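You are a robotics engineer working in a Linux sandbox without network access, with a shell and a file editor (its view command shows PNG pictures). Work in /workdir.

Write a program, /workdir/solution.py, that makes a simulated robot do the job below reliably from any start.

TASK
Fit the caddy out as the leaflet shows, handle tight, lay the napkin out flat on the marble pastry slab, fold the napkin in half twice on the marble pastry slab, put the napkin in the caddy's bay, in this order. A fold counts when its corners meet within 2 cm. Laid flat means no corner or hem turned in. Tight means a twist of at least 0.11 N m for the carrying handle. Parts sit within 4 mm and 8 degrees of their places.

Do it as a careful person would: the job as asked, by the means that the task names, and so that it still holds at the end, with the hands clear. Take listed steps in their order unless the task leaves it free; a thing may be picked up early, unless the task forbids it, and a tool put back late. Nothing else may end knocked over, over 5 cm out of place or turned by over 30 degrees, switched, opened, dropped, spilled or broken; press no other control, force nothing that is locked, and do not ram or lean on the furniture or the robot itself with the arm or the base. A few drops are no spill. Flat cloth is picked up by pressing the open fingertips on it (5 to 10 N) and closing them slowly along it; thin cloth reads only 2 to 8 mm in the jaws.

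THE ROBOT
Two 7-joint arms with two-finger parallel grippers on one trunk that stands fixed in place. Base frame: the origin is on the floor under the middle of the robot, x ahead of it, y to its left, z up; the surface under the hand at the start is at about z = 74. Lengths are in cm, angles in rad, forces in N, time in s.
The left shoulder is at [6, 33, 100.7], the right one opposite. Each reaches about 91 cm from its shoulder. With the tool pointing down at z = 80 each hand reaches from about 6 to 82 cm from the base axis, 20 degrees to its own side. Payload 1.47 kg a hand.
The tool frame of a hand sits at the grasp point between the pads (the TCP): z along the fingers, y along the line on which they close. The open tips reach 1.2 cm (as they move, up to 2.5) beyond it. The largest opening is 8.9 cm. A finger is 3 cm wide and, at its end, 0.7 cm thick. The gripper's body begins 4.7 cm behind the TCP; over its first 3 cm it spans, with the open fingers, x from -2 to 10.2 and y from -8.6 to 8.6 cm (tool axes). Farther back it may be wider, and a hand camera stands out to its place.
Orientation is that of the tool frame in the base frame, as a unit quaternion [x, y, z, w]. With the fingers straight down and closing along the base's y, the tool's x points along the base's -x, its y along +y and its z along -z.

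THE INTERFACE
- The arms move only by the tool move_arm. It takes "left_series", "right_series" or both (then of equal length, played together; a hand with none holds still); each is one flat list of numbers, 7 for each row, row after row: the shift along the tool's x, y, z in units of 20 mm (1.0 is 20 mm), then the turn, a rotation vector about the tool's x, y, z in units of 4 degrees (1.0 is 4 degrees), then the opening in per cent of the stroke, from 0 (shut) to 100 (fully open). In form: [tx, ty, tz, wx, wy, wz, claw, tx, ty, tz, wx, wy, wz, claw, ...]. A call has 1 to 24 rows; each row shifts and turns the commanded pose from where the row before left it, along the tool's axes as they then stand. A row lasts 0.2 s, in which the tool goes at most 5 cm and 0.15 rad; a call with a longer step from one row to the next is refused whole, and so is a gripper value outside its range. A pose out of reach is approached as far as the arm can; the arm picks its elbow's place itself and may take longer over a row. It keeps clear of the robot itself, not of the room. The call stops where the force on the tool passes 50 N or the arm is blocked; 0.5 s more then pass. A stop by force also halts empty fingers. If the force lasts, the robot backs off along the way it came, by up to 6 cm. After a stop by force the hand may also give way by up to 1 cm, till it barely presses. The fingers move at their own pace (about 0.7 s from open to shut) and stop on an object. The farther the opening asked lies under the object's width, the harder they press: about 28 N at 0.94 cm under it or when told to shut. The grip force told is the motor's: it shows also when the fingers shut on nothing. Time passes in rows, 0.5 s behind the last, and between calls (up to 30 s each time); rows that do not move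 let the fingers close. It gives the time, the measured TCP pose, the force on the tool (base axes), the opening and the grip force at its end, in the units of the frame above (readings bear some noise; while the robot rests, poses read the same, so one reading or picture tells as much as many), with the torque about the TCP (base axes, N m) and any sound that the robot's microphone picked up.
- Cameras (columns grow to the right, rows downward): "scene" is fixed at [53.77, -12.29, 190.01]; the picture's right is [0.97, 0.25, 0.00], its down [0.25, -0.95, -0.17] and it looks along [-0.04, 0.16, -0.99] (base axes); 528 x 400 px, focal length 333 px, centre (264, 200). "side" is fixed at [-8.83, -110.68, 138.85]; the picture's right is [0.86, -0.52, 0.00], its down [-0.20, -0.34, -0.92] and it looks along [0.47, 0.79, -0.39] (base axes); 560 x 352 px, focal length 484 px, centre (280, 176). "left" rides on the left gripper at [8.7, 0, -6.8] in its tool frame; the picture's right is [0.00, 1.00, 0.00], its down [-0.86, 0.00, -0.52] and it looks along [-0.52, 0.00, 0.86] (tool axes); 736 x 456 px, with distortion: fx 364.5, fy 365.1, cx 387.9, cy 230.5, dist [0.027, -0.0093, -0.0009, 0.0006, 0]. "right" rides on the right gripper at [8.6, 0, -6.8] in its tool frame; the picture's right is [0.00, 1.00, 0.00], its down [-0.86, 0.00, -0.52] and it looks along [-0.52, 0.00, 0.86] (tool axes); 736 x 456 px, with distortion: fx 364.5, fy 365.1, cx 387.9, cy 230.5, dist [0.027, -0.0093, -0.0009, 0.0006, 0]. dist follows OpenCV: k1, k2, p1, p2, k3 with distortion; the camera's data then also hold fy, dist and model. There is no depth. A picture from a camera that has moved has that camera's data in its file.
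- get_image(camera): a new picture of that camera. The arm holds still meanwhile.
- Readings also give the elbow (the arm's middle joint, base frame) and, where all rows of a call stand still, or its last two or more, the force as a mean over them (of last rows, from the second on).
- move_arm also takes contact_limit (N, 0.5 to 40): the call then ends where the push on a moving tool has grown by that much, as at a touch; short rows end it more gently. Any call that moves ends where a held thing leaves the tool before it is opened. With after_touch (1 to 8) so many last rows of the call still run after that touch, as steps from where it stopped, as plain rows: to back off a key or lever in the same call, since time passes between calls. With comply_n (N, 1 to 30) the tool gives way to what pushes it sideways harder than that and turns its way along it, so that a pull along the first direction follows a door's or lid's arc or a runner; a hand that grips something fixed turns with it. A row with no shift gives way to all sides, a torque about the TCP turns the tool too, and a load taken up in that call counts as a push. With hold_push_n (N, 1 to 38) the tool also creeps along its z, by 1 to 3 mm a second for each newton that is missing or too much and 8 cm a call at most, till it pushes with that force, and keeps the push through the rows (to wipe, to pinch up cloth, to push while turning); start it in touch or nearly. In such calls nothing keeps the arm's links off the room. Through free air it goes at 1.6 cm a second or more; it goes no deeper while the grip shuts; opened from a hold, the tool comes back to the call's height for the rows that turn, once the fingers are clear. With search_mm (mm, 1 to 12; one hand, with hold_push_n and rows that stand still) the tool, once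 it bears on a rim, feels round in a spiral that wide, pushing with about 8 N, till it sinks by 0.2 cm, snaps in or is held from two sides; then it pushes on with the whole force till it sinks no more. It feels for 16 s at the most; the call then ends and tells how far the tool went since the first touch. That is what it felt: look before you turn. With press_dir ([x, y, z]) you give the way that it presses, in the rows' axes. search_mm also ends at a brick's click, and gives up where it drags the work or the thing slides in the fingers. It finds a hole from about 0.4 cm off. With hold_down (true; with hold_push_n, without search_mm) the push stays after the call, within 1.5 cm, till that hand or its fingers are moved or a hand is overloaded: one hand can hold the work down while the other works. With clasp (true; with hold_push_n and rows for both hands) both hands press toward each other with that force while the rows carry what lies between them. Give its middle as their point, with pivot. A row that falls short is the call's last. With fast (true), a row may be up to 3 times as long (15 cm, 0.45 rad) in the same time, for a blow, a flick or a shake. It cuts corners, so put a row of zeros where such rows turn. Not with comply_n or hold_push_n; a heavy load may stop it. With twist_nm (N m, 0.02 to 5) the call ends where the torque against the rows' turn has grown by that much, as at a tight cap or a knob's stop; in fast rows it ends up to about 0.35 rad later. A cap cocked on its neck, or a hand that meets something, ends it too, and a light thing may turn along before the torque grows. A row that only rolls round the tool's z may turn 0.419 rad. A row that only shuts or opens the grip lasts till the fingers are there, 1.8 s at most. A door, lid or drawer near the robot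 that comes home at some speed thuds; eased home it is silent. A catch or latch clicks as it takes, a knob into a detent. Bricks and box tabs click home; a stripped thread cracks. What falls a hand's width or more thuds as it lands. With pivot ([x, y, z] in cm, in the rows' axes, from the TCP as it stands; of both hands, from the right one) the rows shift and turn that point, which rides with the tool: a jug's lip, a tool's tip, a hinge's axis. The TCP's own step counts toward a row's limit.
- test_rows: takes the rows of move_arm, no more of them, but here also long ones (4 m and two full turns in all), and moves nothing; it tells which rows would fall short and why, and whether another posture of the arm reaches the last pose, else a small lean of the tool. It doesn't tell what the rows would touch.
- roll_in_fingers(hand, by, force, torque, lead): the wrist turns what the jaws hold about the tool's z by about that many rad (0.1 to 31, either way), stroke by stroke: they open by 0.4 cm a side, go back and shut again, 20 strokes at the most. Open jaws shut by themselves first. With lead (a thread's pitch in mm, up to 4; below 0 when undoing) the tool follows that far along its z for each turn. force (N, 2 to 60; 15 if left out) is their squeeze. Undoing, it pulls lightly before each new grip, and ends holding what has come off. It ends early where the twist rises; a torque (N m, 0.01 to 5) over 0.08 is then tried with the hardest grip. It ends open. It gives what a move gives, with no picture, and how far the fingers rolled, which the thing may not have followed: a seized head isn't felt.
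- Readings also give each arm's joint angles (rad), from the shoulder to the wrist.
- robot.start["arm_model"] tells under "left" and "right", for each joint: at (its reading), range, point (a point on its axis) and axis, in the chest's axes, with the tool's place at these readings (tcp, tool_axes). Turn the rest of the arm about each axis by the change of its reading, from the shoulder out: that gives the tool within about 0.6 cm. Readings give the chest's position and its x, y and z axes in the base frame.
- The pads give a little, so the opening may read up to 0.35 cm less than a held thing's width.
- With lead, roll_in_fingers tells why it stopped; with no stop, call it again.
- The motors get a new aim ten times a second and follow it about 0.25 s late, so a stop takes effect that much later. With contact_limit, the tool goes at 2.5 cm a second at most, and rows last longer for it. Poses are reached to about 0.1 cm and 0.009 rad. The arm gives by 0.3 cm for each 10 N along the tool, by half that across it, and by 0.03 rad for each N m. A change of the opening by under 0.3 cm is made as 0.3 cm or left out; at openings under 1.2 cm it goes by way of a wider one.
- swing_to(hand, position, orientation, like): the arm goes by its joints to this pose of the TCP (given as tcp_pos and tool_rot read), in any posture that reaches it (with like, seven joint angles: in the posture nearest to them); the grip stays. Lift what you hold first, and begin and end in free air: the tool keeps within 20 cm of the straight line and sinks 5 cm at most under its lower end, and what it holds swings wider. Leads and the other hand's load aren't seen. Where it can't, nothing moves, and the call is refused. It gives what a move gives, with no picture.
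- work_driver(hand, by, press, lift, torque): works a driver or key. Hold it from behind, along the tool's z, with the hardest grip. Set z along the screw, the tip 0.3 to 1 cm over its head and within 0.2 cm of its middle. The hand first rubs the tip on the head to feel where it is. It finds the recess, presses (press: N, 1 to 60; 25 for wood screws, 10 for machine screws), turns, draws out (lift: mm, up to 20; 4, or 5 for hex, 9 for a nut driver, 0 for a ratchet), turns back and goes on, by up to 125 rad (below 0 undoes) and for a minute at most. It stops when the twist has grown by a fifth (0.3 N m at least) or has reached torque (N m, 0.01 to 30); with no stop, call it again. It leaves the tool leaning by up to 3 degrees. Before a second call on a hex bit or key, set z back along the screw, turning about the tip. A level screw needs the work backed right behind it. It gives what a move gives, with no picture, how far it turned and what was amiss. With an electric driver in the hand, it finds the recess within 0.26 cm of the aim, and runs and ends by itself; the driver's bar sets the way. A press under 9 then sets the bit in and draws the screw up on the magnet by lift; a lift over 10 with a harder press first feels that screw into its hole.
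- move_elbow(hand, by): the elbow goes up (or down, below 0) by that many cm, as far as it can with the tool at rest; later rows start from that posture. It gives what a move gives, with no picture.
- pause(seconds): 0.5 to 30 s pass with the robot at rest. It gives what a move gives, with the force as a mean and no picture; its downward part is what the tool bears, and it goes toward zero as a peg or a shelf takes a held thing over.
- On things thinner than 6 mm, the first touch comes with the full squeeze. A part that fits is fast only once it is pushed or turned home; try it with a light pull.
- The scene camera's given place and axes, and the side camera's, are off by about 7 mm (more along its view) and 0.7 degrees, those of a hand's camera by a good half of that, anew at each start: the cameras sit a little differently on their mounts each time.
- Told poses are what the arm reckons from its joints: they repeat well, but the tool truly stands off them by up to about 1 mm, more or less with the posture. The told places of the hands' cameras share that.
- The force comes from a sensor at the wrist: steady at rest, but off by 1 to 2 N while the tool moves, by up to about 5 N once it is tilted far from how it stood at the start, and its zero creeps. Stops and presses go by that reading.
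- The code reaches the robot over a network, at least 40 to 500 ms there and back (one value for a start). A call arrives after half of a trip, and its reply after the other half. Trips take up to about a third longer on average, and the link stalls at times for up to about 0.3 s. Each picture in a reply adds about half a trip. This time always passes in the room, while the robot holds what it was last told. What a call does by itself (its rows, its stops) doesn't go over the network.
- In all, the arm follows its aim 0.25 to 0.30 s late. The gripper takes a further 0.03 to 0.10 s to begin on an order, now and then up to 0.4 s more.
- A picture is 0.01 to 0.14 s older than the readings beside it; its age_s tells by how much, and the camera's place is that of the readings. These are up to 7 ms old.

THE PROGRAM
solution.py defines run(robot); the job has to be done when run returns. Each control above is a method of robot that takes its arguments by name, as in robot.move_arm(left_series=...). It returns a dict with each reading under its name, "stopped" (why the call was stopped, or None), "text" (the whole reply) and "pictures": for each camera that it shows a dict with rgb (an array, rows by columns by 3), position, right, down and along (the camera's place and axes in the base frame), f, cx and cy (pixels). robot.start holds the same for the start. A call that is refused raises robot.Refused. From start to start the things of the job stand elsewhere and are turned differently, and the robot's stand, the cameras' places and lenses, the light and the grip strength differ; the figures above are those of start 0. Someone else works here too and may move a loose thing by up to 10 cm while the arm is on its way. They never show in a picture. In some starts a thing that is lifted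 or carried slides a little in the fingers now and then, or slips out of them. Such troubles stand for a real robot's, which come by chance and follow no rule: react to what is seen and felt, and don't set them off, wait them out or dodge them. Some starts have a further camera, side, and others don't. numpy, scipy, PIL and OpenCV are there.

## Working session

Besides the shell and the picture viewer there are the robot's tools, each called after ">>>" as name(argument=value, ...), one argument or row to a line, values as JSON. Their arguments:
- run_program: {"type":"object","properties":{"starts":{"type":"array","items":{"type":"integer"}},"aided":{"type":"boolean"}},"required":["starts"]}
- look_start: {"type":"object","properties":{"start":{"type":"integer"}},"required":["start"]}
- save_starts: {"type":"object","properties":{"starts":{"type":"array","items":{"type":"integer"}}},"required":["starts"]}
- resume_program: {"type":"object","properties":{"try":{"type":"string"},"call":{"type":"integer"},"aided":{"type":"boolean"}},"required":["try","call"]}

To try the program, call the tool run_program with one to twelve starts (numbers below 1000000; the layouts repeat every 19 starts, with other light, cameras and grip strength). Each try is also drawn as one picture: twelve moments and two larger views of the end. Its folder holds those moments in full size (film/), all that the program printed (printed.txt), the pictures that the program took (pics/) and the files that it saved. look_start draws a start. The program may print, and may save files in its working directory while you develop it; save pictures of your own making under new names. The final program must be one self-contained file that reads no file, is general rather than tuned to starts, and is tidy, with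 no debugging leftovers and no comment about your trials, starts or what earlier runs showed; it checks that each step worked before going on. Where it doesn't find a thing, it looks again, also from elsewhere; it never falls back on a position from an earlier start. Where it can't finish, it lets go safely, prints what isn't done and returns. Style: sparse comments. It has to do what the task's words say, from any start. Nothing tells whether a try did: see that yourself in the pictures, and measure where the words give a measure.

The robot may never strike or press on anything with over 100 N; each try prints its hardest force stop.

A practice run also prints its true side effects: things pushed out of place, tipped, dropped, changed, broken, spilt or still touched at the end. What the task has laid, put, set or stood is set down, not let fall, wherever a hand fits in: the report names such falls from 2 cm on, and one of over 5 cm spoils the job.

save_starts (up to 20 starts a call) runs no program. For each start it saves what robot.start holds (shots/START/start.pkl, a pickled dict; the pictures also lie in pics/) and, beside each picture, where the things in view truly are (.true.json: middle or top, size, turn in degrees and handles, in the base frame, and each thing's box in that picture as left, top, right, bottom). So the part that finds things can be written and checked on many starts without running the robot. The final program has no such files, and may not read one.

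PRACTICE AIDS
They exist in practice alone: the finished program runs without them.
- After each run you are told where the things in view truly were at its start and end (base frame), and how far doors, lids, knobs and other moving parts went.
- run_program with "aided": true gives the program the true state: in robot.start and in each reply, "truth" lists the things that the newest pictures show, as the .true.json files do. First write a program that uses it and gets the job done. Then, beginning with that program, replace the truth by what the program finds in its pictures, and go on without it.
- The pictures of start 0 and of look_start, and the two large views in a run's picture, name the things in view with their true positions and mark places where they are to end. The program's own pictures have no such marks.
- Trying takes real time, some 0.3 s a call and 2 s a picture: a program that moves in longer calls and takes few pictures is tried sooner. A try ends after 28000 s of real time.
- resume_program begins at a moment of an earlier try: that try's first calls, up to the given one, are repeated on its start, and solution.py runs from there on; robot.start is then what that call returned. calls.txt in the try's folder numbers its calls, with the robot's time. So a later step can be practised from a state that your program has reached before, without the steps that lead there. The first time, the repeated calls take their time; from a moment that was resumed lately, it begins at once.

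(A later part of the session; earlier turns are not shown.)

```bash
cd /workdir; sed -n 1,420p src/cloth_do.py
```

```text
# ---------------------------------------------------------------- handling the napkin

LOOSE = 25.0
INSET = 2.2
RIDGE_LEANS = np.linspace(-0.36, 0.36, 7)
PINNING = -0.02
JUT, GAP, FACE = 2.35, 0.5, 1.2
BITE, OFF_CENTRE = 3.4, 2.8
WIDEST = 28.5
ONE_LAYER = 0.145


class Hold:
    """A way to set fingers down across an edge of the napkin, of one hand or of two that stand `span` apart.

    The inner finger stands `bite` inside the edge when the jaws are `width` open; pinned, it stays there as they move.
    The frame lies between the shut fingertips, with x outward. The cloth is drawn along x (sense 1) or against it
    (sense -1, which turns it over). A tilt lowers the outer finger. A chord is stretched once it hangs.
    """

    def __init__(self, kind, edge, out, bite=BITE, width=4.0, pinned=True, tilt=0.022, span=0.0, sense=1, tilts=()):
        self.kind, self.depth = kind, bite - (not pinned) * width / 2
        self.frame = Rect(edge - self.depth * out, bearing(out))
        self.points = np.array([(0, span / 2), (0, -span / 2)] if span else [(0, 0)], float)
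        self.width, self.pinned, self.span, self.sense = width, pinned, span, sense
        self.tilts, self.by_faces = dict(enumerate((tilt, *tilts))), bool(tilts)
        self.stretch = max(WIDEST / span, 1) if kind == "chord" else 1
        self.tag = bite, width, pinned, tilt

    def spreading(self, outline, needs):
        """Notes the outline that the lay should give, and the pairs of places that the next step will need."""
        self.outline = np.multiply(outline, (self.sense, 1.0))
        self.needs = [np.multiply(pairs, (self.sense, 1.0)) for pairs in needs]
        self.hang = abs(self.outline[:, 0]).max()
        return self

    def barred_by(self, misses):
        count = sum(self.kind == other.kind and alike(self.frame, other.frame, 4) for other in misses)
        return count > (self.kind not in ("tip", "chord", "part"))


def alike(first, second, reach):
    return norm(first.centre - second.centre) < reach and abs(wrap(first.angle - second.angle)) < 0.4


def sheet(front, aside=0.0):
    return Rect((front - SIDE / 2, aside), 0, (SIDE, SIDE)).corners()


def whole(hold, front):
    """A hold that leaves the whole napkin open, with its leading hem at `front`."""
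    a, b, c, d = Rect((front - SIDE / 2, 0), 0, [SIDE - 7] * 2).corners()
    return hold.spreading(sheet(front), [[(a, b), (c, d)], [(b, c), (d, a)]])


def by_tip(place, out, sense):
    depth = 4.2
    end = depth - SIDE * math.sqrt(2)
    return Hold("tip", place, out, depth + 2.3, 4.6, False, 0.004, sense=sense).spreading(
        [(depth, 0), (end + 17, 16), (end, 0), (end + 17, -16)],
        [[[(end + 3, 0), (end + 13, 10 * side)] for side in (-1, 1)]])


def by_chord(first, second, centre, sense):
    middle, out = (first + second) / 2, across(unit(first - second))
    out *= math.copysign(1, out @ (middle - centre))
    return whole(Hold("chord", middle + 2.3 * out, out, 4.6, 4.6, False, 0.004, norm(first - second), sense), 2.8)


def by_hem(hem, sense, inset=INSET, **pinch):
    span = min(hem.length, SIDE) - 2 * inset
    hold = Hold("hem" if hem.length > SIDE - 3.5 else "part", hem.ends.mean(0), -hem.inward, span=span, sense=sense, **pinch)
    front = hold.depth - 0.4
    if hold.kind == "hem":
        return whole(hold, front)
    side = 1 if hem.corner[1] > hem.corner[0] else -1
    near = side * (span / 2 + inset)
    return hold.spreading(sheet(front, near - side * SIDE / 2), [[[(front - INSET, near), (front - SIDE + INSET, near)]]])


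def by_faces(kind, brink, edge, length, sense, tilts):
    """A hold on the part of the folded napkin that juts out over the brink, `length` from the given edge."""
    end = edge.ends.mean(0) + length * edge.inward
    return Hold(kind, end, edge.inward, brink.local(end)[0] - GAP, 5.5, -math.cos(FACE), FACE, sense=sense, tilts=tilts)


def facing(cloth, way):
    """The edge from which the cloth stretches in that way."""
    return max(cloth.edges, key=lambda edge: edge.inward @ way)


def by_stroke(place, out, bite, beyond, span=0.0):
    return [(-short, Hold("stroke", place, out, bite, min(bite + beyond, 8.4) - short, tilt=PINNING, span=span))
            for short in (0, 1, 2)]


def ways_to_spread(cloth):
    """Holds that may open the napkin further, each with its worth."""
    tips = cloth.tips()[:5]
    for sense in (1, -1):
        for hem in cloth.hems:
            if hem.length > 13:
                worth = 23 + 5 * sum(hem.corner) if hem.length > SIDE - 3.5 else 0.55 * hem.length + 2 + 3 * sum(hem.corner)
                yield worth, by_hem(hem, sense)
        for likeness, place, out in tips:
            yield 5 * likeness + 0.3 * (norm(place - cloth.centre) - 20), by_tip(place, out, sense)
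        for pair in itertools.combinations(tips, 2):
            first, second = (place - 3.8 * out for _, place, out in pair)
            if 12 < norm(first - second) < 38:
                worth = 9 + 5 * (pair[0][0] + pair[1][0]) - 5 * ramp(norm(first - second), 24, 30)
                yield worth, by_chord(first, second, cloth.centre, sense)


def ways_to_turn(cloth, flip):
    """Holds that lay the nearly open napkin anew, by a hem with few dents."""
    dents = np.array([depth for depth, _, _ in cloth.dents] * 2)
    for index, edge in enumerate(cloth.edges):
        gaps = np.linalg.norm(cloth.outline[:, None] - np.linspace(*edge.ends, 7)[1:-1], axis=-1).min(0)
        flaws = 0.75 * dents[3 * index:3 * index + 4].sum() + 2 * gaps.max() + 2.5 * max(SIDE - edge.length - 0.5, 0)
        for sense in (1, -1):
            yield 26 + 5 * sense * (-1 if flip else 1) - flaws, by_hem(edge, sense)


def widened(station, by):
    first, second = (position for position, _ in station.values())
    return {hand: (position + side * by / 2 * unit(second - first), axes)
            for side, (hand, (position, axes)) in zip((-1, 1), station.items())}


class Napkin:
    """Lays the napkin out, folds it twice and stows it; a look after each move tells how far it has come.

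    A path is a list of (frame of the hold, height of the fingertips, key); the hands' leans are chosen at whole keys.
    """

    def __init__(self, rig, room, slab, fitter):
        self.rig, self.room, self.slab, self.fitter = rig, room, slab, fitter
        self.table = Rect(slab.centre + (4, 4), slab.angle, slab.size + 8)
        self.centre, self.spines = slab.centre + (10, 0), []
        self.idle, self.widest, self.dented, self.held = 0, 0.0, np.inf, np.zeros(2)
        self.chance, self.eases, self.barred = np.random.default_rng(int(1000 * rig.table)), {}, []
        self.under, self.doubt, self.checked, self.undone = [], 0.0, False, 0
        self.turned, self.fresh, self.awkward, self.bulge = False, False, [], 0.0

    @property
    def caddy(self):
        return self.fitter.caddy

    @property
    def bay(self):
        return Rect(self.caddy.world(BAY_CENTRE), self.caddy.angle, BAY)

    def floor(self, xy):
        return self.rig.table + (CADDY_TOP - BAY_DEPTH) * (self.caddy.margin(xy) > 0)

    def look(self):
        rig, slab = self.rig, self.slab
        height = 42 if self.spines else 52
        for spot in (self.centre, slab.centre, self.bay.centre, slab.centre + (20, 0), slab.centre + (20, 30)):
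            hand, other = HANDS[::1 if spot[1] > 8 else -1]
            self.room.park(other)
            views, aim, cloth = [], spot, None
            while len(views) < 3 and (cloth is None or len(cloth.cut)):
                out = ray(rig.outward(hand, aim))
                views.append(self.room.view(hand, aim + 4 * out, height, -4 * out))
                try:
                    cloth = Cloth(views, spot, self.floor(spot) + 0.2 + 0.25 * len(self.spines), slab)
                except Failed:
                    break
                spot = self.centre = cloth.centre
                aim = (spot + cloth.cut.mean(0)) / 2 if len(cloth.cut) else spot
            if hand == "left":
                self.room.park(hand)
            if cloth:
                for hand in HANDS:
                    self.room.straighten(hand)
                return cloth
        raise Failed("the napkin was not found")

    def close_view(self, hand, spot, slant):
        """A slanting picture of a spot, from as low and as near to that side as there is room for the hand."""
        rig = self.rig
        for height, spin in sorted(lattice((20, 24, 29, 36), np.linspace(-1.6, 1.6, 9)), key=lambda way: abs(way) @ (1, 9)):
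            offset = height * Rect((0, 0), spin).world(slant)
            position, axes = aimed(at(spot + offset, rig.table + height), at(spot, rig.table), rig.outward(hand, spot))
            if self.room.margins(hand, position[None], axes[None], SOLID_HAND)[0] > 2:
                break
        return self.room.view(hand, spot, height, offset)

    # -------- planning

    def grips(self, hold, hands, frame, z):
        """Fingertips, heading and wrist angle of each hand when the hold stands at `frame`."""
        grips = {}
        for hand, (point, side) in hands.items():
            before, tips = hold.frame.world(point), at(frame.world(point), z)
            start, spin = hold.frame.angle + side, wrap(frame.angle - hold.frame.angle)
            outward = self.rig.outward(hand, before)
            wrist = wrap(start - outward) + spin - wrap(self.rig.outward(hand, tips) - outward)
            grips[hand] = tips, start + spin, wrist
        return grips

    def posture(self, hold, hands, frame, z, key=0):
        """The room left and the hands' axes. On the table the fingers lean only along the edge."""
        height = z - self.floor(frame.centre)
        down, out = height < 0.1, ray(frame.angle)

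        def leans(hand, tips, heading):
            away, ways = ray(self.rig.outward(hand, tips)), np.outer(RIDGE_LEANS, ray(heading))
            if hold.kind in ("fold", "touch") or hold.by_faces and down:
                ways = np.zeros((1, 2))
            elif not down:
                ways = np.concatenate([ways, np.outer(np.linspace(0.1, 0.2 + 0.07 * min(height, 15), 6), away)])
            # Under load the arm sags so that the finger nearer to its shoulder bears more.
            ways = ways - (hold.tilts.get(key, 0) + down * 0.007 * out @ away) * out
            return np.stack([np.linalg.norm(ways, axis=1), np.arctan2(ways[:, 1], ways[:, 0])], 1)

        frame = Rect(frame.centre + down * hold.pinned * hold.width / 2 * out, frame.angle)
        return self.room.postures(self.grips(hold, hands, frame, z), leans, finger_shape(hold.width if down else 1.5),
                                  5.0 if height < 5 else 0.5)

    def shares(self, hold):
        """The ways to share out a hold among the hands as (room left, hands), best first."""
        ways = [dict(zip(hands, zip(hold.points, sides))) for hands in itertools.permutations(HANDS[::-1], len(hold.points))
                for sides in itertools.product((np.pi / 2, -np.pi / 2), repeat=len(hands))]
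        ways = [(self.posture(hold, hands, hold.frame, self.floor(hold.frame.centre))[0], hands) for hands in ways]
        return sorted(ways, key=lambda way: -way[0])

    def ease(self, first, second):
        """How well the hands can take hold at two places."""
        key = frozenset(map(tuple, np.round([first, second])))
        if key not in self.eases:
            hold = Hold("", (first + second) / 2, across(unit(first - second)), 2, 4, False, 0, span=norm(first - second))
            self.eases[key] = self.shares(hold)[0][0] - 2.5 * unit(first - second)[0] ** 2
        return self.eases[key]

    def goals(self, hold):
        """Frames at which a hold may end so that the napkin lies well, each with its merit."""
        exact, drawn = hold.kind in ("hem", "slide"), hold.kind not in ("slide", "turn")
        area, least, ample = (self.slab, 2.5, 3.0) if exact else (self.table, 0.0, 3.5)
        middle, back = hold.outline.mean(0), np.array([-hold.sense * drawn, 0])
        rim = np.concatenate(np.linspace(hold.outline, np.roll(hold.outline, 1, 0), 4, False))
        passed = np.concatenate([rim, rim + 2.5 * back])
        places = self.slab.centre + lattice(*[np.arange(-14.5, 14.6, 1.0)] * 2)
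        for angle in self.slab.angle + np.radians(np.arange(0, 360, 90 if exact else 15)):
            turned, spin = Rect((0, 0), angle), abs(wrap(angle - hold.frame.angle))
            if spin > (0.8 if hold.kind == "slide" else 1.9):
                continue
            centres = places - turned.world(middle)
            swept = at(centres[:, None] + turned.world(passed), self.rig.table)
            room = np.min([area.margin(centres[:, None] + turned.world(hold.outline)).min(1) - least,
                           self.table.margin(centres[:, None] + turned.world(hold.points * hold.stretch + (hold.hang + 5) * back)).min(1) - 3.5,
                           self.room.distance(swept).min(1) - 0.1, -self.caddy.margin(swept).max(1) - 1.5], 0)
            merit = (np.sqrt(np.clip(room, 0, ample)) - 0.2 * spin
                     - 0.1 * np.linalg.norm(places - self.rig.shoulder["left"][:2], axis=1))
            merit[room < 0] = -np.inf
            for _ in range(10 if exact else 4):
                best = np.argmax(merit)
                if merit[best] > -np.inf:
                    goal = Rect(centres[best], angle)
                    ease = max(min(self.ease(*goal.world(pair)) for pair in pairs) for pairs in hold.needs)
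                    yield 6 + merit[best] + max(ease, -5), goal
                merit[np.linalg.norm(places - places[best], axis=1) < (1.8 if exact else 3.0)] = -np.inf

    def lays(self, hold):
        """Paths that hang the napkin up and draw it out on the slab."""
        return [(merit, self.drawn_out(hold, goal)) for merit, goal in self.goals(hold)]

    def hung_up(self, hold, frame, height):
        """The path that takes the hold to a height over the table at `frame`."""
        source = self.floor(hold.frame.centre)
        over = source > self.rig.table
        shift, spin = frame.centre - hold.frame.centre, wrap(frame.angle - hold.frame.angle)
        return [(Rect(hold.frame.centre + ramp(t, 0.4 * over, 1) * shift, hold.frame.angle + ramp(t, 0.33, 1) * spin),
                 source + (self.rig.table + height + 4 * over - source) * ramp(t, 0, 0.6 - 0.2 * over), t)
                for t in np.linspace(0, 1, 11)[1:]]

    def along(self, goal, points):
        """A path from (distance ahead of the goal, height, key)."""
        return [(Rect(goal.world((ahead, 0)), goal.angle), self.rig.table + height, key) for ahead, height, key in points]

    def drawn_out(self, hold, goal):
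        run, top = hold.hang + 7, hold.hang + 1.5
        slope = np.array([(0, 3.2), (3, 4.2), (hold.hang - 4, hold.hang - 2.2), (run, top)]).T
        points = [(-hold.sense * left, np.interp(left, *slope), 2 - left / run)
                  for left in np.linspace(run, 0, math.ceil(run / 3) + 1)[1:]]
        return self.hung_up(hold, Rect(goal.world((-hold.sense * run, 0)), goal.angle), top) + self.along(goal, points)

    def halvings(self, hold):
        """Paths that hang the napkin up, lay its lower half down turned over, and bring the held half back over it."""
        length, radius = SIDE - hold.depth, SIDE / 2 - hold.depth
        points = [(1.2, length - 0.5, 1.2), (-5.5, length - 2.6, 1.4), (-12, length - 9.5, 1.6), (-18.5, length - 16, 1.8),
                  (-22.5, length - 17, 2), (-SIDE / 2, 0.93 * radius, 2.6)]
        points += [(0.93 * radius * math.cos(angle) - SIDE / 2, 0.93 * radius * math.sin(angle), key)
                   for angle, key in ((1.25, 3), (0.95, 3.3), (0.65, 3.6))]
        points = [(ahead + hold.depth, height, key) for ahead, height, key in points]
        points += [(-0.8, 3.8, 3.8), (0, 2.5, 4)]
        for angle, place in itertools.product(self.slab.angle + np.array([0, np.pi]),
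                                              self.slab.world(lattice(np.arange(-10, 11, 4), (-2, 0, 2)))):
            spin, goal = abs(wrap(angle - hold.frame.angle)), Rect(place + (SIDE / 4 - hold.depth) * ray(angle), angle)
            swept = at(goal.world(lattice(hold.depth + np.linspace(-18, 3, 6), np.linspace(-17.5, 17.5, 8))), self.rig.table)
            room = min(self.slab.margin(swept).min(), self.room.distance(swept).min() - 0.1, -self.caddy.margin(swept).max() - 1.5)
            if spin < 1.9 and room > 0:
                hanging = Rect(goal.world((hold.depth + 8, 0)), angle)
                yield (math.sqrt(min(room, 4)) - 0.2 * spin - 0.08 * abs(place[0] - 47) + 0.05 * place[1],
                       self.hung_up(hold, hanging, length + 1.5) + self.along(goal, points))

    def arc(self, hold, edge):
        """The path that carries the held edge over and lowers it onto the given one."""
        shift = edge.ends.mean(0) + (hold.depth + 1.3) * edge.inward - hold.frame.centre
        spin = wrap(bearing(edge.inward) - hold.frame.angle)
        heights = (3.1, 5.5, 7.8, 10.0, 11.9, 13.4, 11.6, 10.0, 8.3, 6.8, 5.4, 3.4)
        path = [(Rect(hold.frame.centre + t * shift, hold.frame.angle + t * spin), self.rig.table + height, min(4 * t, 3.9))
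                for t, height in zip(np.arange(1, 13) / 12, heights)]
        return [(0, path + [(path[-1][0], self.rig.table + 1.8, 4)])]

    def trailing(self, hold):
        """Paths that hang the packet up and let it trail down into the bay."""
        source, centre, floor = self.floor(hold.frame.centre), self.bay.centre, self.floor(self.bay.centre)
        lift = [(Rect(hold.frame.world((-back, 0)), hold.frame.angle), source + height, key)
                for back, height, key in ((2, 7, 1), (7, 13, 1.4), (11, 16, 1.7))]
        for course, cruise in itertools.product(self.bay.angle + np.array([0, np.pi]), (23, 33)):
            way, angle = ray(course), course + np.pi * (hold.sense < 0)
            start, spin = lift[-1][0].centre, wrap(angle - hold.frame.angle)
            end = centre - 16 * way
            flight = [(Rect(start + t * (end - start), hold.frame.angle + t * spin), self.rig.table + cruise, 2 + t)
                      for t in np.linspace(0, 1, 9)]
            lowest = np.array([at(frame.world([(0, -8), (0, 0), (0, 8)]), z - 16) for frame, z, _ in flight])
            descent = [(Rect(centre + (ahead + 1.6 - hold.depth) * way, angle), floor + height, key) for ahead, height, key in
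                       ((-16, 17, 4), (-13, 15.2, 4.3), (-8, 13.5, 4.6), (-3, 11.3, 5), (2, 7.6, 5.5), (6.5, 2.5, 6))]
            if self.room.distance(lowest).min() > 2.0:
                yield -0.1 * (cruise - 23) - 0.3 * abs(spin), lift + flight + descent

    def route(self, hold, hands, path, least):
        """The room left on a path, and the hands' poses along it from the pinch on."""
        path = [(hold.frame, self.floor(hold.frame.centre), 0)] + path
        postures = []
        for frame, z, key in [point for point in path if abs(point[2] - round(point[2])) < 1e-6][::-1]:
            postures.insert(0, self.posture(hold, hands, frame, z, round(key)))
            if postures[0][0] <= least:
                return least, None
        stations, score = [{} for _ in path], min(posture[0] for posture in postures)
        for hand in hands:
            swings = np.array([split(posture[1][hand])[0] for posture in postures])
            for station, (frame, z, key) in zip(stations, path):
                tips, heading, _ = self.grips(hold, hands, frame, z)[hand]
                axes = turn([np.interp(key, range(len(swings)), column) for column in swings.T]) @ tool(heading)
                station[hand] = tips - TIP * axes[:, 2], axes
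        extra = [widened(station, WIDEST - hold.span) for station, point in zip(stations, path) if hold.stretch > 1 <= point[2]]
        if hold.by_faces:
            extra = [{hand: (position + at(5 * ray(hold.frame.angle), 0), axes) for hand, (position, axes) in stations[0].items()}]
        for hand in hands:
            positions, axes = (np.array(column) for column in zip(*[station[hand] for station in stations + extra]))
            score = min(score, self.room.margins(hand, positions, axes, finger_shape(0)).min() + 0.5)
        return score, stations

    def leaving(self, station, way, ahead, up, grip):
        return {hand: (*self.rig.in_reach(hand, position + at(ahead * way, up), axes), grip)
                for hand, (position, axes, *_) in station.items()}

    def doable(self, stations, way):
        rig = self.rig
        order = sorted(HANDS[::-1], key=lambda hand: hand in stations[0])
        before = [{hand: rig.in_reach(hand, stations[0][hand][0] + 9 * UP, stations[0][hand][1])
                   if hand in stations[0] else rig.parked(hand)} for hand in order]
        after = [self.leaving(stations[-1], way, 3, 4, None), {"left": rig.parked("left")}]
        return rig.possible(before + stations + after)

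    def choose(self, options, paths):
        """The best of the (worth, hold) options that can be done, as (merit, hold, path, stations)."""
        best = (-np.inf,)
        for worth, hold in sorted(options, key=lambda option: -option[0]):
            if worth + 3 * AMPLE + 2 < best[0] or hold.barred_by(self.barred):
                continue
            shares, refusals = self.shares(hold), 0
            ways = [(merit - 5 * sum(alike(path[-1][0], goal, 7) for goal in self.awkward), path)
                    for merit, path in (paths(hold) if shares[0][0] > 0 else [])]
            ways.sort(key=lambda way: -way[0])
            for (merit, path), (bound, hands) in itertools.product(ways, shares):
                least = max((best[0] + 0.1 - worth - merit) / 2, 0)
                score, stations = self.route(hold, hands, path, least) if bound > least and refusals < 5 else (least, None)
                if score > least and self.doable(stations, hold.sense * ray(path[-1][0].angle)):
                    best = worth + merit + 2 * score, hold, path, stations
                elif score > least:
                    refusals += 1
        return best

    # -------- moving

    def opened(self, hold, station, width):
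        """The poses and grips that set the fingertips on the surface, `width` apart."""
        poses = {}
        for hand, (position, axes) in station.items():
            tips = position + TIP * axes[:, 2] + at(hold.pinned * width / 2 * ray(hold.frame.angle), FINGER * abs(axes[2, 0]))
            poses[hand] = tips - tip_length(width) * axes[:, 2], axes, percent(width)
        return poses

    def approach(self, goals):
        """Takes two hands that are nearly there together, else one after the other."""
        rig = self.rig
        if len(goals) == 2 and all(norm(rig.pose(hand)[0] - position) < 15 and norm(rig.pose(hand)[1] - axes) < 0.8
                                   for hand, (position, axes, _) in goals.items()):
            return rig.move([goals])
        for hand in HANDS:
            if hand not in goals or hand == "left" and len(goals) == 2:
                self.room.park(hand)
        for hand in sorted(goals, reverse=True):
            self.room.reach(hand, goals[hand][:2], goals[hand][2])

    def press(self, stations, force):
        """Sets the fingertips down at the first station, and takes them through the others while they press."""
        rig, first = self.rig, stations[0]
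        with suppress(Slipped):
            rig.move([{hand: (position + 0.3 * UP, axes) for hand, (position, axes, _) in first.items()}], 1.0, contact_limit=4)
        for part in ([first] * 5, stations + stations[-1:] * 2):
            with suppress(Slipped):
                rig.play({hand: rig.rows([station[hand] for station in part]) for hand in first}, hold_push_n=force)

    def rub(self, stations, force):
        self.approach({hand: (position + 3 * UP, axes, grip) for hand, (position, axes, grip) in stations[0].items()})
```

```bash
cd /workdir; sed -n 420,830p src/cloth_do.py
```

```text
        self.approach({hand: (position + 3 * UP, axes, grip) for hand, (position, axes, grip) in stations[0].items()})
        self.press(stations, force)

    def grasp(self, hold, station):
        """Feels for the table's side with the lower finger, and shuts the fingers on the cloth's faces."""
        rig, (hand,), out = self.rig, station, at(ray(hold.frame.angle), 0)
        position, axes, grip = self.opened(hold, station, hold.width)[hand]
        self.approach({hand: (position + 6 * out, axes, grip)})
        rig.go(hand, (position + 0.5 * out,), step=1.5)
        touched = rig.go(hand, (position - (GAP + 0.8) * out,), step=0.2, contact_limit=3)
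        side = (rig.pose(hand)[0] - position) @ out + GAP
        log(rig, 'side', touched, side, rig.force(hand))
        self.room.brink = Rect(self.room.brink.world((side, 0)), self.room.brink.angle)
        if abs(side) > 0.6:
            rig.go(hand, (position + 6 * out,), step=1.5)
            raise Halted("the table's side is elsewhere")
        poses = [self.opened(hold, station, width)[hand] for width in np.linspace(hold.width, 0, 8)]
        self.glide([{hand: (position + (side - 0.25 * ramp(i, 7, 2)) * out, axes, grip)}
                    for i, (position, axes, grip) in enumerate(poses[:1] + poses + poses[-1:] * 2)], 2)

    def lift_off(self, hands):
        self.glide([{hand: (self.rig.pose(hand)[0] + 4 * UP,) for hand in hands}], 2)

    def stroke(self, hold, path, stations):
        """Pins the cloth with one finger while the other sweeps outward over it."""
        self.rub([self.opened(hold, stations[0], width) for width in np.linspace(0, hold.width, int(hold.width / 0.5))], 5)
        self.lift_off(stations[0])

    def feel(self, hold, path, stations):
        """Notes how much higher the shut fingertips come to rest at the end of the path than at its start."""
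        (hand,), (first, last) = stations[0], (self.opened(hold, station, 0) for station in stations)
        self.rub([first] * 3, 7)
        height = self.rig.pose(hand)[0][2]
        tilt = self.rig.pose(hand)[1][:2, 2] @ hold.frame.axes.T; force = self.rig.force(hand)[2]
        self.glide([{hand: (station[hand][0] + 1.4 * UP,)} for station in (first, last)], 2)
        self.press([last] * 3, 7)
        self.bulge = self.rig.pose(hand)[0][2] - height
        log(self.rig, 'FEEL', hand, self.bulge, height - self.floor(hold.frame.centre) - TIP, 100 * tilt, 100 * self.rig.pose(hand)[1][:2, 2] @ hold.frame.axes.T, force, self.rig.force(hand)[2])
        self.lift_off(first)

    def slide(self, hold, path, stations):
        self.rub([self.opened(hold, station, hold.width) for station in stations], 4)
        self.lift_off(stations[0])
        self.centre, self.turned = path[-1][0].centre, hold.kind == "turn"
        self.barred.clear()

    def holding(self, hold, hands):
        log(self.rig, 'widths', [self.rig.width(h) for h in hands])
        return all(self.rig.width(hand) > ONE_LAYER for hand in hands)

    def glide(self, stations, step):
        """Moves on through the stations, also after a slip or where an arm falls a little short."""
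        while stations:
            try:
                return self.rig.move(stations, step)
            except (Slipped, Short) as stop:
                gaps = [max(norm(pose[0] - self.rig.pose(hand)[0]) for hand, pose in station.items()) for station in stations]
                if isinstance(stop, Short) and min(gaps) > 7:
                    raise
                stations = stations[int(np.argmin(gaps)) + isinstance(stop, Short):]

    def let_go(self, way):
        """Opens the fingers a little above the surface and draws them off, so that the edge falls flat."""
        rig = self.rig
        station = {hand: rig.pose(hand) for hand in HANDS if rig.grip[hand] < 5}
        station = {hand: (at(position, max(position[2], self.floor(position) - TIP * axes[2, 2] + 1.6 * (rig.width(hand) > 0.06))), axes)
                   for hand, (position, axes) in station.items()}
        if station:
            self.glide([station], 2)
            with suppress(Slipped):
                rig.move([{hand: (None, None, LOOSE) for hand in station} | {"rows": 3}])
            self.glide([self.leaving(station, way, 3, 4, LOOSE)], 2)

    def put_down(self):
        """Lowers what is still held until the fingers bear, and lets go."""
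        rig = self.rig
        for hand in HANDS:
            position = rig.pose(hand)[0]
            if rig.grip[hand] < 5 and rig.width(hand) > 0.06:
                with suppress(Halted):
                    rig.go(hand, (at(position, self.floor(position) + TIP + 3),), step=0.5, contact_limit=4)
        with suppress(Halted):
            self.let_go(np.zeros(2))

    def tauten(self, hold, stations):
        """Draws the hands apart until the cloth between them is taut; gives the stations for that span."""
        rig, taut = self.rig, False
        with suppress(Slipped):
            taut = rig.move([widened(stations[0], WIDEST - hold.span)], 1.0, contact_limit=2.5)
        gained = sum(norm(rig.pose(hand)[0] - position) for hand, (position, _) in stations[0].items())
        log(rig, 'TAUT', taut, hold.span, hold.span + gained, [rig.force(hand) for hand in HANDS], [rig.width(hand) for hand in HANDS])
        return [widened(station, gained - 0.8 * taut) for station in stations]

    def aim(self, hold, frame, stations):
        """Moves the end of a fold's path onto the hem that has come to lie on the slab."""
        seam = Rect(frame.world((hold.depth, 0)), frame.angle)
        hem, flaw = trailing_hem([self.rig.look(hand) for hand in HANDS], seam, self.rig.table + 0.1, self.slab)
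        self.under, self.doubt = hem.ends, 3 * np.clip(flaw - 0.9, 0, 1)
        log(self.rig, 'SEAM', seam.local(hem.ends), flaw); self.seen_hem(seam)
        angle = np.clip(0.8 * wrap(bearing(-hem.inward) - seam.angle), -0.12, 0.12)
        found = Rect(seam.world(np.clip(seam.local(hem.ends.mean(0)) - (0.2, 0), -4, 4)), seam.angle + angle)
        return (Rect(found.world(seam.local(frame.centre)), found.angle),
                [{hand: (at(found.world(seam.local(position)), position[2]), turn(angle * UP) @ axes)
                  for hand, (position, axes) in station.items()} for station in stations])

    def carry(self, hold, path, stations):
        """Pinches the cloth up and takes it along the path."""
        def upto(key):
            return next(i for i, point in enumerate(path, 1) if point[2] > key - 0.01)

        if hold.by_faces:
            self.grasp(hold, stations[0])
        else:
            self.rub([self.opened(hold, stations[0], width) for width in np.linspace(hold.width, 0, int(hold.width / 0.4))], 7)
        hands, step, self.dented = list(stations[0]), 3.0 if hold.by_faces else 4.5, np.inf
        trial, hung, frame = 3 + (hold.kind == "stow"), upto(4 if hold.kind == "stow" else 1), path[-1][0]
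        if self.holding(hold, hands):
            self.glide(stations[1:trial], step)
            if self.holding(hold, hands):
                self.glide(stations[trial:hung + 1], step)
                rest = stations[hung + 1:] if hold.stretch == 1 else self.tauten(hold, stations[hung:])
                if hold.kind != "fold":
                    self.rig.call("pause", seconds=1.0)
                step = {"stow": 2.0, "half": 2.5}.get(hold.kind, step)
                if hold.kind == "half":
                    self.glide(stations[hung + 1:upto(3) + 1], step)
                    frame, rest = self.aim(hold, frame, stations[upto(3):])
                self.glide(rest, step)
                self.holding(hold, hands)
                return self.finish(hold, frame)
            self.glide([{hand: (position + 2.5 * UP, axes) for hand, (position, axes) in station.items()}
                        for station in stations[trial - 2::-1]], step)
        self.let_go(np.zeros(2))
        self.barred.append(hold)

    def finish(self, hold, frame):
        """Lets go at the end of a path, and strokes out the edge that was held."""
        way = hold.sense * ray(frame.angle)
        self.centre = frame.centre - {"half": 4, "fold": 5, "stow": 5, "tip": 20}.get(hold.kind, 14) * way
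        carried = [hold.frame.axes @ spine * (hold.sense, 1) @ frame.axes for spine in self.spines]
        self.spines = {"half": [-way], "fold": self.spines + [-way], "stow": carried}.get(hold.kind, [])
        self.held, self.checked, self.fresh = hold.sense * way * (hold.kind == "hem"), False, False
        self.barred.clear()
        self.let_go(way)
        self.released(hold, frame)
        if hold.kind in ("hem", "half"):
            self.smooth(frame.centre + hold.depth * way, way, 7.8, 0.3, hold.span)

    def attempt(self, options, paths, action):
        """Does the best of the options; tells whether there was one."""
        t = time.process_time()
        plan = self.choose(options, paths)[1:]
        log_plan(self, plan, options, t)
        if plan:
            (hold, path, _), shortfalls = plan, self.rig.shortfalls
            try:
                action(*plan)
            except Halted as halt:
                log(self.rig, 'HALT', halt)
                self.barred += [hold] if isinstance(halt, Short) else [hold, hold]
                self.put_down()
            if self.rig.shortfalls > shortfalls:
                self.awkward.append(path[-1][0])
        return bool(plan)

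    # -------- the steps

    def bring_round(self, cloth, options):
        """Turns the napkin on the table if the hands can hardly get at its best pair of places; tells whether it did."""
        def paths(hold):
            for merit, goal in self.goals(hold):
                path = self.sliding(hold, goal)
                swept = at([frame.world(hold.outline) for frame, _, _ in path], self.rig.table)
                if (max(self.ease(*goal.world(pair)) for pair, in hold.needs) > ease + 1
                        and self.room.distance(swept).min() > 0 and self.caddy.margin(swept).max() < -0.5):
                    yield merit, path

        top = max((worth for worth, _ in options), default=0)
        pairs = [hold.frame.world(hold.points) for worth, hold in options if hold.span and hold.sense > 0 and worth > top - 2]
        ease = max((self.ease(*pair) for pair in pairs), default=AMPLE)
        hull = cv2.approxPolyDP(cv2.convexHull(cloth.outline.astype(np.float32)), 0.7, True)[:, 0]
        holds = [Hold("turn", cloth.centre, ray(angle), 3.5, 7.0, False, 0) for angle in (0.8, 2.4)]
        return ease < 1 and self.attempt(
            [(0, hold.spreading(hold.frame.local(hull), [[hold.frame.local(pair)] for pair in pairs])) for hold in holds
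             if cloth.covers(hold.frame.world([(-4.5, 0), (4.5, 0)])).all()], paths, self.slide)

    def spread(self, cloth, options=None):
        turned, self.turned = self.turned, False
        if options is None:
            bounds = np.prod(cv2.minAreaRect(cloth.outline.astype(np.float32))[1])
            stuck = 0.88 * bounds < cloth.area < 0.6 * SIDE ** 2 and self.idle % 2 == 1 or self.idle % 4 == 3
            options = [option for option in ways_to_spread(cloth) if turned or not stuck or option[1].kind == "tip"]
            if not turned and self.bring_round(cloth, options):
                return
        options = [(worth + (not turned) * min(self.idle, 4) * self.chance.normal(), hold) for worth, hold in options]
        if not self.attempt(options, self.lays, self.carry):
            outs = [ray(angle) for angle in np.arange(0, 2 * np.pi, 0.7)]
            options = [(0, by_tip(cloth.outline[np.argmax(cloth.outline @ out)], out, 1)) for out in outs]
            if not self.attempt(options, self.lays, self.carry):
                self.barred.clear()
                self.shake_off()

    def shake_off(self):
        """Frees the hands of any cloth that has caught on them, over the slab."""
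        rig = self.rig
        for hand in HANDS:
            self.room.park(OTHER[hand])
            spot = self.slab.world((0, 12 if hand == "left" else 0))
            heading = rig.outward(hand, spot)
            self.room.reach(hand, rig.in_reach(hand, at(spot, rig.table + 30), tool(heading)), 0)
            rig.go(hand, *[(*rig.in_reach(hand, at(spot, rig.table + height), tool(heading + spin, lean)), 0)
                           for height, spin, lean in ((12, 0, 0.8), (12, 1.5, 0), (12, -1.5, 0), (30, 0, 0))])

    def smooth(self, place, out, bite, beyond, span=0.0):
        """Strokes the cloth out toward a place on its edge, or toward two; tells whether there was room for it."""
        def still(hold):
            return [(0, [(hold.frame, self.floor(hold.frame.centre), 0)])]

        return (self.attempt(by_stroke(place, out, bite, beyond, span), still, self.stroke)
                or bool(span) and any([self.smooth(place + side * span * across(out), out, bite, beyond) for side in (-0.5, 0.5)]))

    def sliding(self, hold, goal):
        way, spin = goal.centre - hold.frame.centre, wrap(goal.angle - hold.frame.angle)
        return [(Rect(hold.frame.centre + t * way, hold.frame.angle + t * spin), self.floor(goal.centre), t)
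                for t in np.linspace(0, 1, math.ceil(max(norm(way) / 0.8, abs(spin) / 0.04)) + 2)[1:]]

    def shift(self, cloth):
        """Slides the open napkin to a better place on the slab, if there is one."""
        def paths(hold):
            return [(merit, path) for merit, goal in self.goals(hold) if len(path := self.sliding(hold, goal)) > 3]

        return self.attempt([(0, whole(Hold("slide", cloth.shape.centre, -edge.inward, 3.5, 7.0, False, 0), SIDE / 2))
                             for edge in edges_of(cloth.shape)[:2]], paths, self.slide)

    def from_brink(self, cloth, length, holds, paths):
        """Slides the folded napkin until it juts out over the brink; when it does, carries it off by its faces."""
        brink = self.room.brink
        edge = facing(cloth, ray(brink.angle))
        way = unit(sum(np.sign(side.way @ edge.inward) * side.way for side in cloth.edges if abs(side.way @ edge.inward) > 0.7))
        edge = Hem(*(edge.ends.mean(0) + np.outer((1, -1), HALF / 2 * across(way))))
        end = edge.ends.mean(0) + length * edge.inward
        jut, along = brink.local(end)
        log(self.rig, 'jut', jut, edge.inward @ brink.axes[1])
        if (abs(jut - JUT) < 0.45 and abs(edge.inward @ brink.axes[1]) < 0.04
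                and self.attempt(holds(edge), lambda hold: paths(hold, edge), self.carry)):
            return True
        for place in np.clip(along + np.array([0, 4, -4, 8, -8]), 11 - SLAB[0] / 2, SLAB[0] / 2 - 11):
            there = Hem(*brink.world([(JUT - length, place + HALF / 2), (JUT - length, place - HALF / 2)]))
            if self.choose(holds(there), lambda hold: paths(hold, there))[1:]:
                # Cloth that hangs over the brink skews if it is slid along it.
                skews = self.juts(cloth) and abs(place - along) > 1.5
                goal = Rect(brink.world((-8.5, along) if skews else (JUT - 6, place)), brink.angle + np.pi / 2)
                hold = Hold("slide", end - 6 * edge.inward, across(edge.inward), 2.0, 4.0, False, 0)
                return self.attempt([(0, hold)], lambda hold: [(0, self.sliding(hold, goal))], self.slide)
        return False

    def lay_out(self, cloth):
        """One move toward the napkin lying flat on the slab; when it does, the first fold."""
        depths = [depth for depth, _, _ in cloth.dents]
        if cloth.area < 0.83 * SIDE ** 2 or max(depths) > 6:
            return self.spread(cloth)
        self.turned = False
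        dents = sorted((dent for dent in cloth.dents if dent[0] > (1.0 if self.idle < 7 else 1.6)), key=lambda dent: -dent[0])
        dented, before = sum(depth for depth, _, _ in dents), self.dented
        astray = self.slab.margin(cloth.corners).min() < 0.2
        if dents and dented < min(before - 1.0, 7 + 5 * self.held.any() + 20 * bool(self.idle)) and not (astray and len(dents) > 1):
            self.dented = dented
            if any([self.smooth(place, out, max(4.8, depth + 1.5), depth) for depth, place, out in dents[:3]]):
                return
        if dents or astray or not self.fold(cloth):
            flip = bool(dents) and before < np.inf
            options = [(worth + min(self.idle, 3) * self.chance.normal(), hold) for worth, hold in ways_to_turn(cloth, flip)]
            self.attempt(options, self.lays, self.carry) or self.shift(cloth) or self.spread(cloth)

    def fold(self, cloth):
        return self.attempt([(-2 * edge.inward @ self.held, Hold("half", edge.ends.mean(0), -edge.inward, span=edge.length - 2 * INSET))
                             for edge in cloth.edges], self.halvings, self.carry)

    def fold_again(self, cloth):
        """The hold lies nearer to the loose corners than to the stiffer spine, so that they do not droop."""
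        def aside(edge):
            return Hem(*(edge.ends - math.copysign(OFF_CENTRE, edge.way @ self.spines[0]) * edge.way))

        def holds(edge):
            return [(0, by_faces("fold", self.room.brink, aside(edge), SIDE, -1, (0.35, 0, -0.25, -0.6)))]

        index = min(self.open_corners(cloth), key=lambda index: self.room.brink.local(cloth.corners[index])[0])
        self.under, self.doubt = [cloth.top_corner(index)[0], cloth.dents[3 * index][1]], 0.0
        return self.from_brink(cloth, SIDE, holds, lambda hold, edge: self.arc(hold, aside(edge)))

    def stow(self, cloth):
        def holds(edge):
            return [(4 * tilt, by_faces("stow", self.room.brink, edge, HALF, sense, (0.55, 0, 0, 0, sense * tilt / 2, sense * tilt)))
                    for tilt in (0.5, 0.25, 0, -0.2) for sense in (1, -1)]

        self.under = []
        if self.juts(cloth):
            self.room.park("right")
            with suppress(Failed):
                self.fitter.find_caddy()
        return self.from_brink(cloth, HALF, holds, lambda hold, edge: self.trailing(hold))

    def tuck_in(self, cloth):
        """Slides the packet to the middle of the bay."""
        holds = [Hold("slide", cloth.shape.centre, edge.inward, 2.0, 4.0, False, 0) for edge in cloth.edges[:2]]
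        spin = wrap(4 * (self.bay.angle - cloth.shape.angle)) / 4
        return self.attempt([(0, hold) for hold in holds],
                            lambda hold: [(0, self.sliding(hold, Rect(self.bay.centre, hold.frame.angle + spin)))], self.slide)

    def unfold(self, cloth):
        """Opens a fold that came out badly, if it can by the top layer's hem."""
        options = None
        if len(self.spines) == 1:
            edge = facing(cloth, self.spines[0])
            tops = sorted((cloth.top_corner(index) for index in self.open_corners(cloth)), key=lambda top: top[0] @ edge.way)
            hem = Hem(*(end + (np.clip((top - end) @ edge.inward, 0, 4) + 2.5 * (match < 0.75)) * edge.inward
                        for end, (top, match) in zip(edge.ends, tops)))
            options = [(30 + 3 * sense, by_hem(hem, sense, 4.5, bite=6.2, pinned=False, tilt=0)) for sense in (1, -1)]
        self.spines, self.undone = [], self.undone + 1
        self.spread(cloth, options)

    def juts(self, cloth):
        return self.room.brink.local(cloth.outline)[:, 0].max() > 0

    def misfit(self, cloth):
        """How far the outline is from that of a napkin folded as often as this one was."""
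        long = [len(self.spines) == 1 and abs(edge.way @ self.spines[0]) < 0.7 for edge in cloth.edges]
        gaps = abs(np.array([edge.length for edge in cloth.edges]) - np.where(long, SIDE, HALF))
        return max(gaps.max(), max(dent[0] for dent in cloth.dents[::3]) - 0.3) - 2.5 * self.juts(cloth)

    def open_corners(self, cloth):
        """The corners of the outline at which the napkin's own corners lie."""
        return np.argsort(cloth.corners @ sum(self.spines))[:3 - len(self.spines)]

    def gap(self, cloth, index):
        """How far apart the layers' corners lie there, from the top one, the outline and what was seen beneath."""
        top, match = cloth.top_corner(index)
        corners = [top, cloth.dents[3 * index][1]] + [point for point in self.under if norm(point - top) < 9]
        gap = max(norm(a - b) for a, b in itertools.combinations(corners, 2)) + 6 * max(0.85 - match, 0) + self.doubt
        return self.seen_gap(cloth, index, gap, corners, match) or gap

    def lump(self, cloth, index):
        """How much thicker the napkin feels at a corner than farther in, as where a hidden layer is turned under."""
        out, self.bulge = -unit(cloth.edges[index].inward + cloth.edges[index - 1].inward), 0.0
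        end = Rect(cloth.corners[index] - 2.0 * out, bearing(out))
        self.attempt([(0, Hold("touch", cloth.corners[index], out, 8.0, 0.0, False, 0))],
                     lambda hold: [(0, [(end, self.floor(end.centre), 1)])], self.feel)
        return self.bulge

    def start_afresh(self):
        """Straightens the arms and forgets the holds that failed, once in each stage; tells whether it did."""
        fresh, self.fresh = self.fresh, True
        self.barred.clear()
        for hand in HANDS * (not fresh):
            self.room.park(hand)
            self.room.unwind(hand)
        return not fresh

    def mend(self, cloth):
        """Strokes out or undoes a fold whose corners do not meet; tells whether it had to."""
        gaps = {} if self.checked or self.juts(cloth) else {index: self.gap(cloth, index) for index in self.open_corners(cloth)}
        fair, limit = MEETING[len(self.spines) - 1]
        worst, before = max(gaps.values(), default=0), self.dented
        self.dented = min(worst, before)
        if fair < worst < min(before - 0.3, 4) and any([self.smooth(*cloth.dents[3 * index][1:], 6.0, -0.2)
                                                        for index, gap in gaps.items() if gap > fair]):
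            return True
        self.checked = worst < limit + 0.1 * self.undone
        if not self.checked:
            self.unfold(cloth)
        return not self.spines

    def advance(self, cloth):
        """Makes the next move; tells whether the napkin lies folded in the bay instead."""
        on_caddy = self.caddy.margin(cloth.outline).max() > 0
        while self.spines and (self.misfit(cloth) > 4 or on_caddy and (len(self.spines) == 1 or self.bay.margin(cloth.centre) < 3)):
            self.spines.pop()
        progress = cloth.area + 2 * SIDE ** 2 * len(self.spines)
        if not self.turned:
            self.idle = 0 if progress > self.widest + 30 or progress < self.widest - 400 else self.idle + 1
            self.widest = max(self.widest, progress) if self.idle else progress
        log(self.rig, 'STAGE', len(self.spines), self.idle, self.spines and self.misfit(cloth))
        if not self.spines:
            self.lay_out(cloth)
        elif self.idle > 12 or self.misfit(cloth) > 2.5:
            self.unfold(cloth)
        elif on_caddy and self.bay.margin(cloth.corners).min() < -0.5:
            self.tuck_in(cloth) or self.unfold(cloth)
        elif not self.mend(cloth):
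            if on_caddy:
                return True
            (self.fold_again if len(self.spines) == 1 else self.stow)(cloth) or self.start_afresh() or self.unfold(cloth)
        return False

    def do(self):
        for _ in range(MOVES):
            try:
                if self.advance(self.look()):
                    return
            except (Halted, ValueError, IndexError):
                self.put_down()
        raise Failed("the napkin is not " + ("laid flat and folded", "folded a second time", "in the bay")[len(self.spines)])


MOVES, HALF = 70, 16.3
MEETING = (1.5, 1.95), (1.7, 1.95)
```

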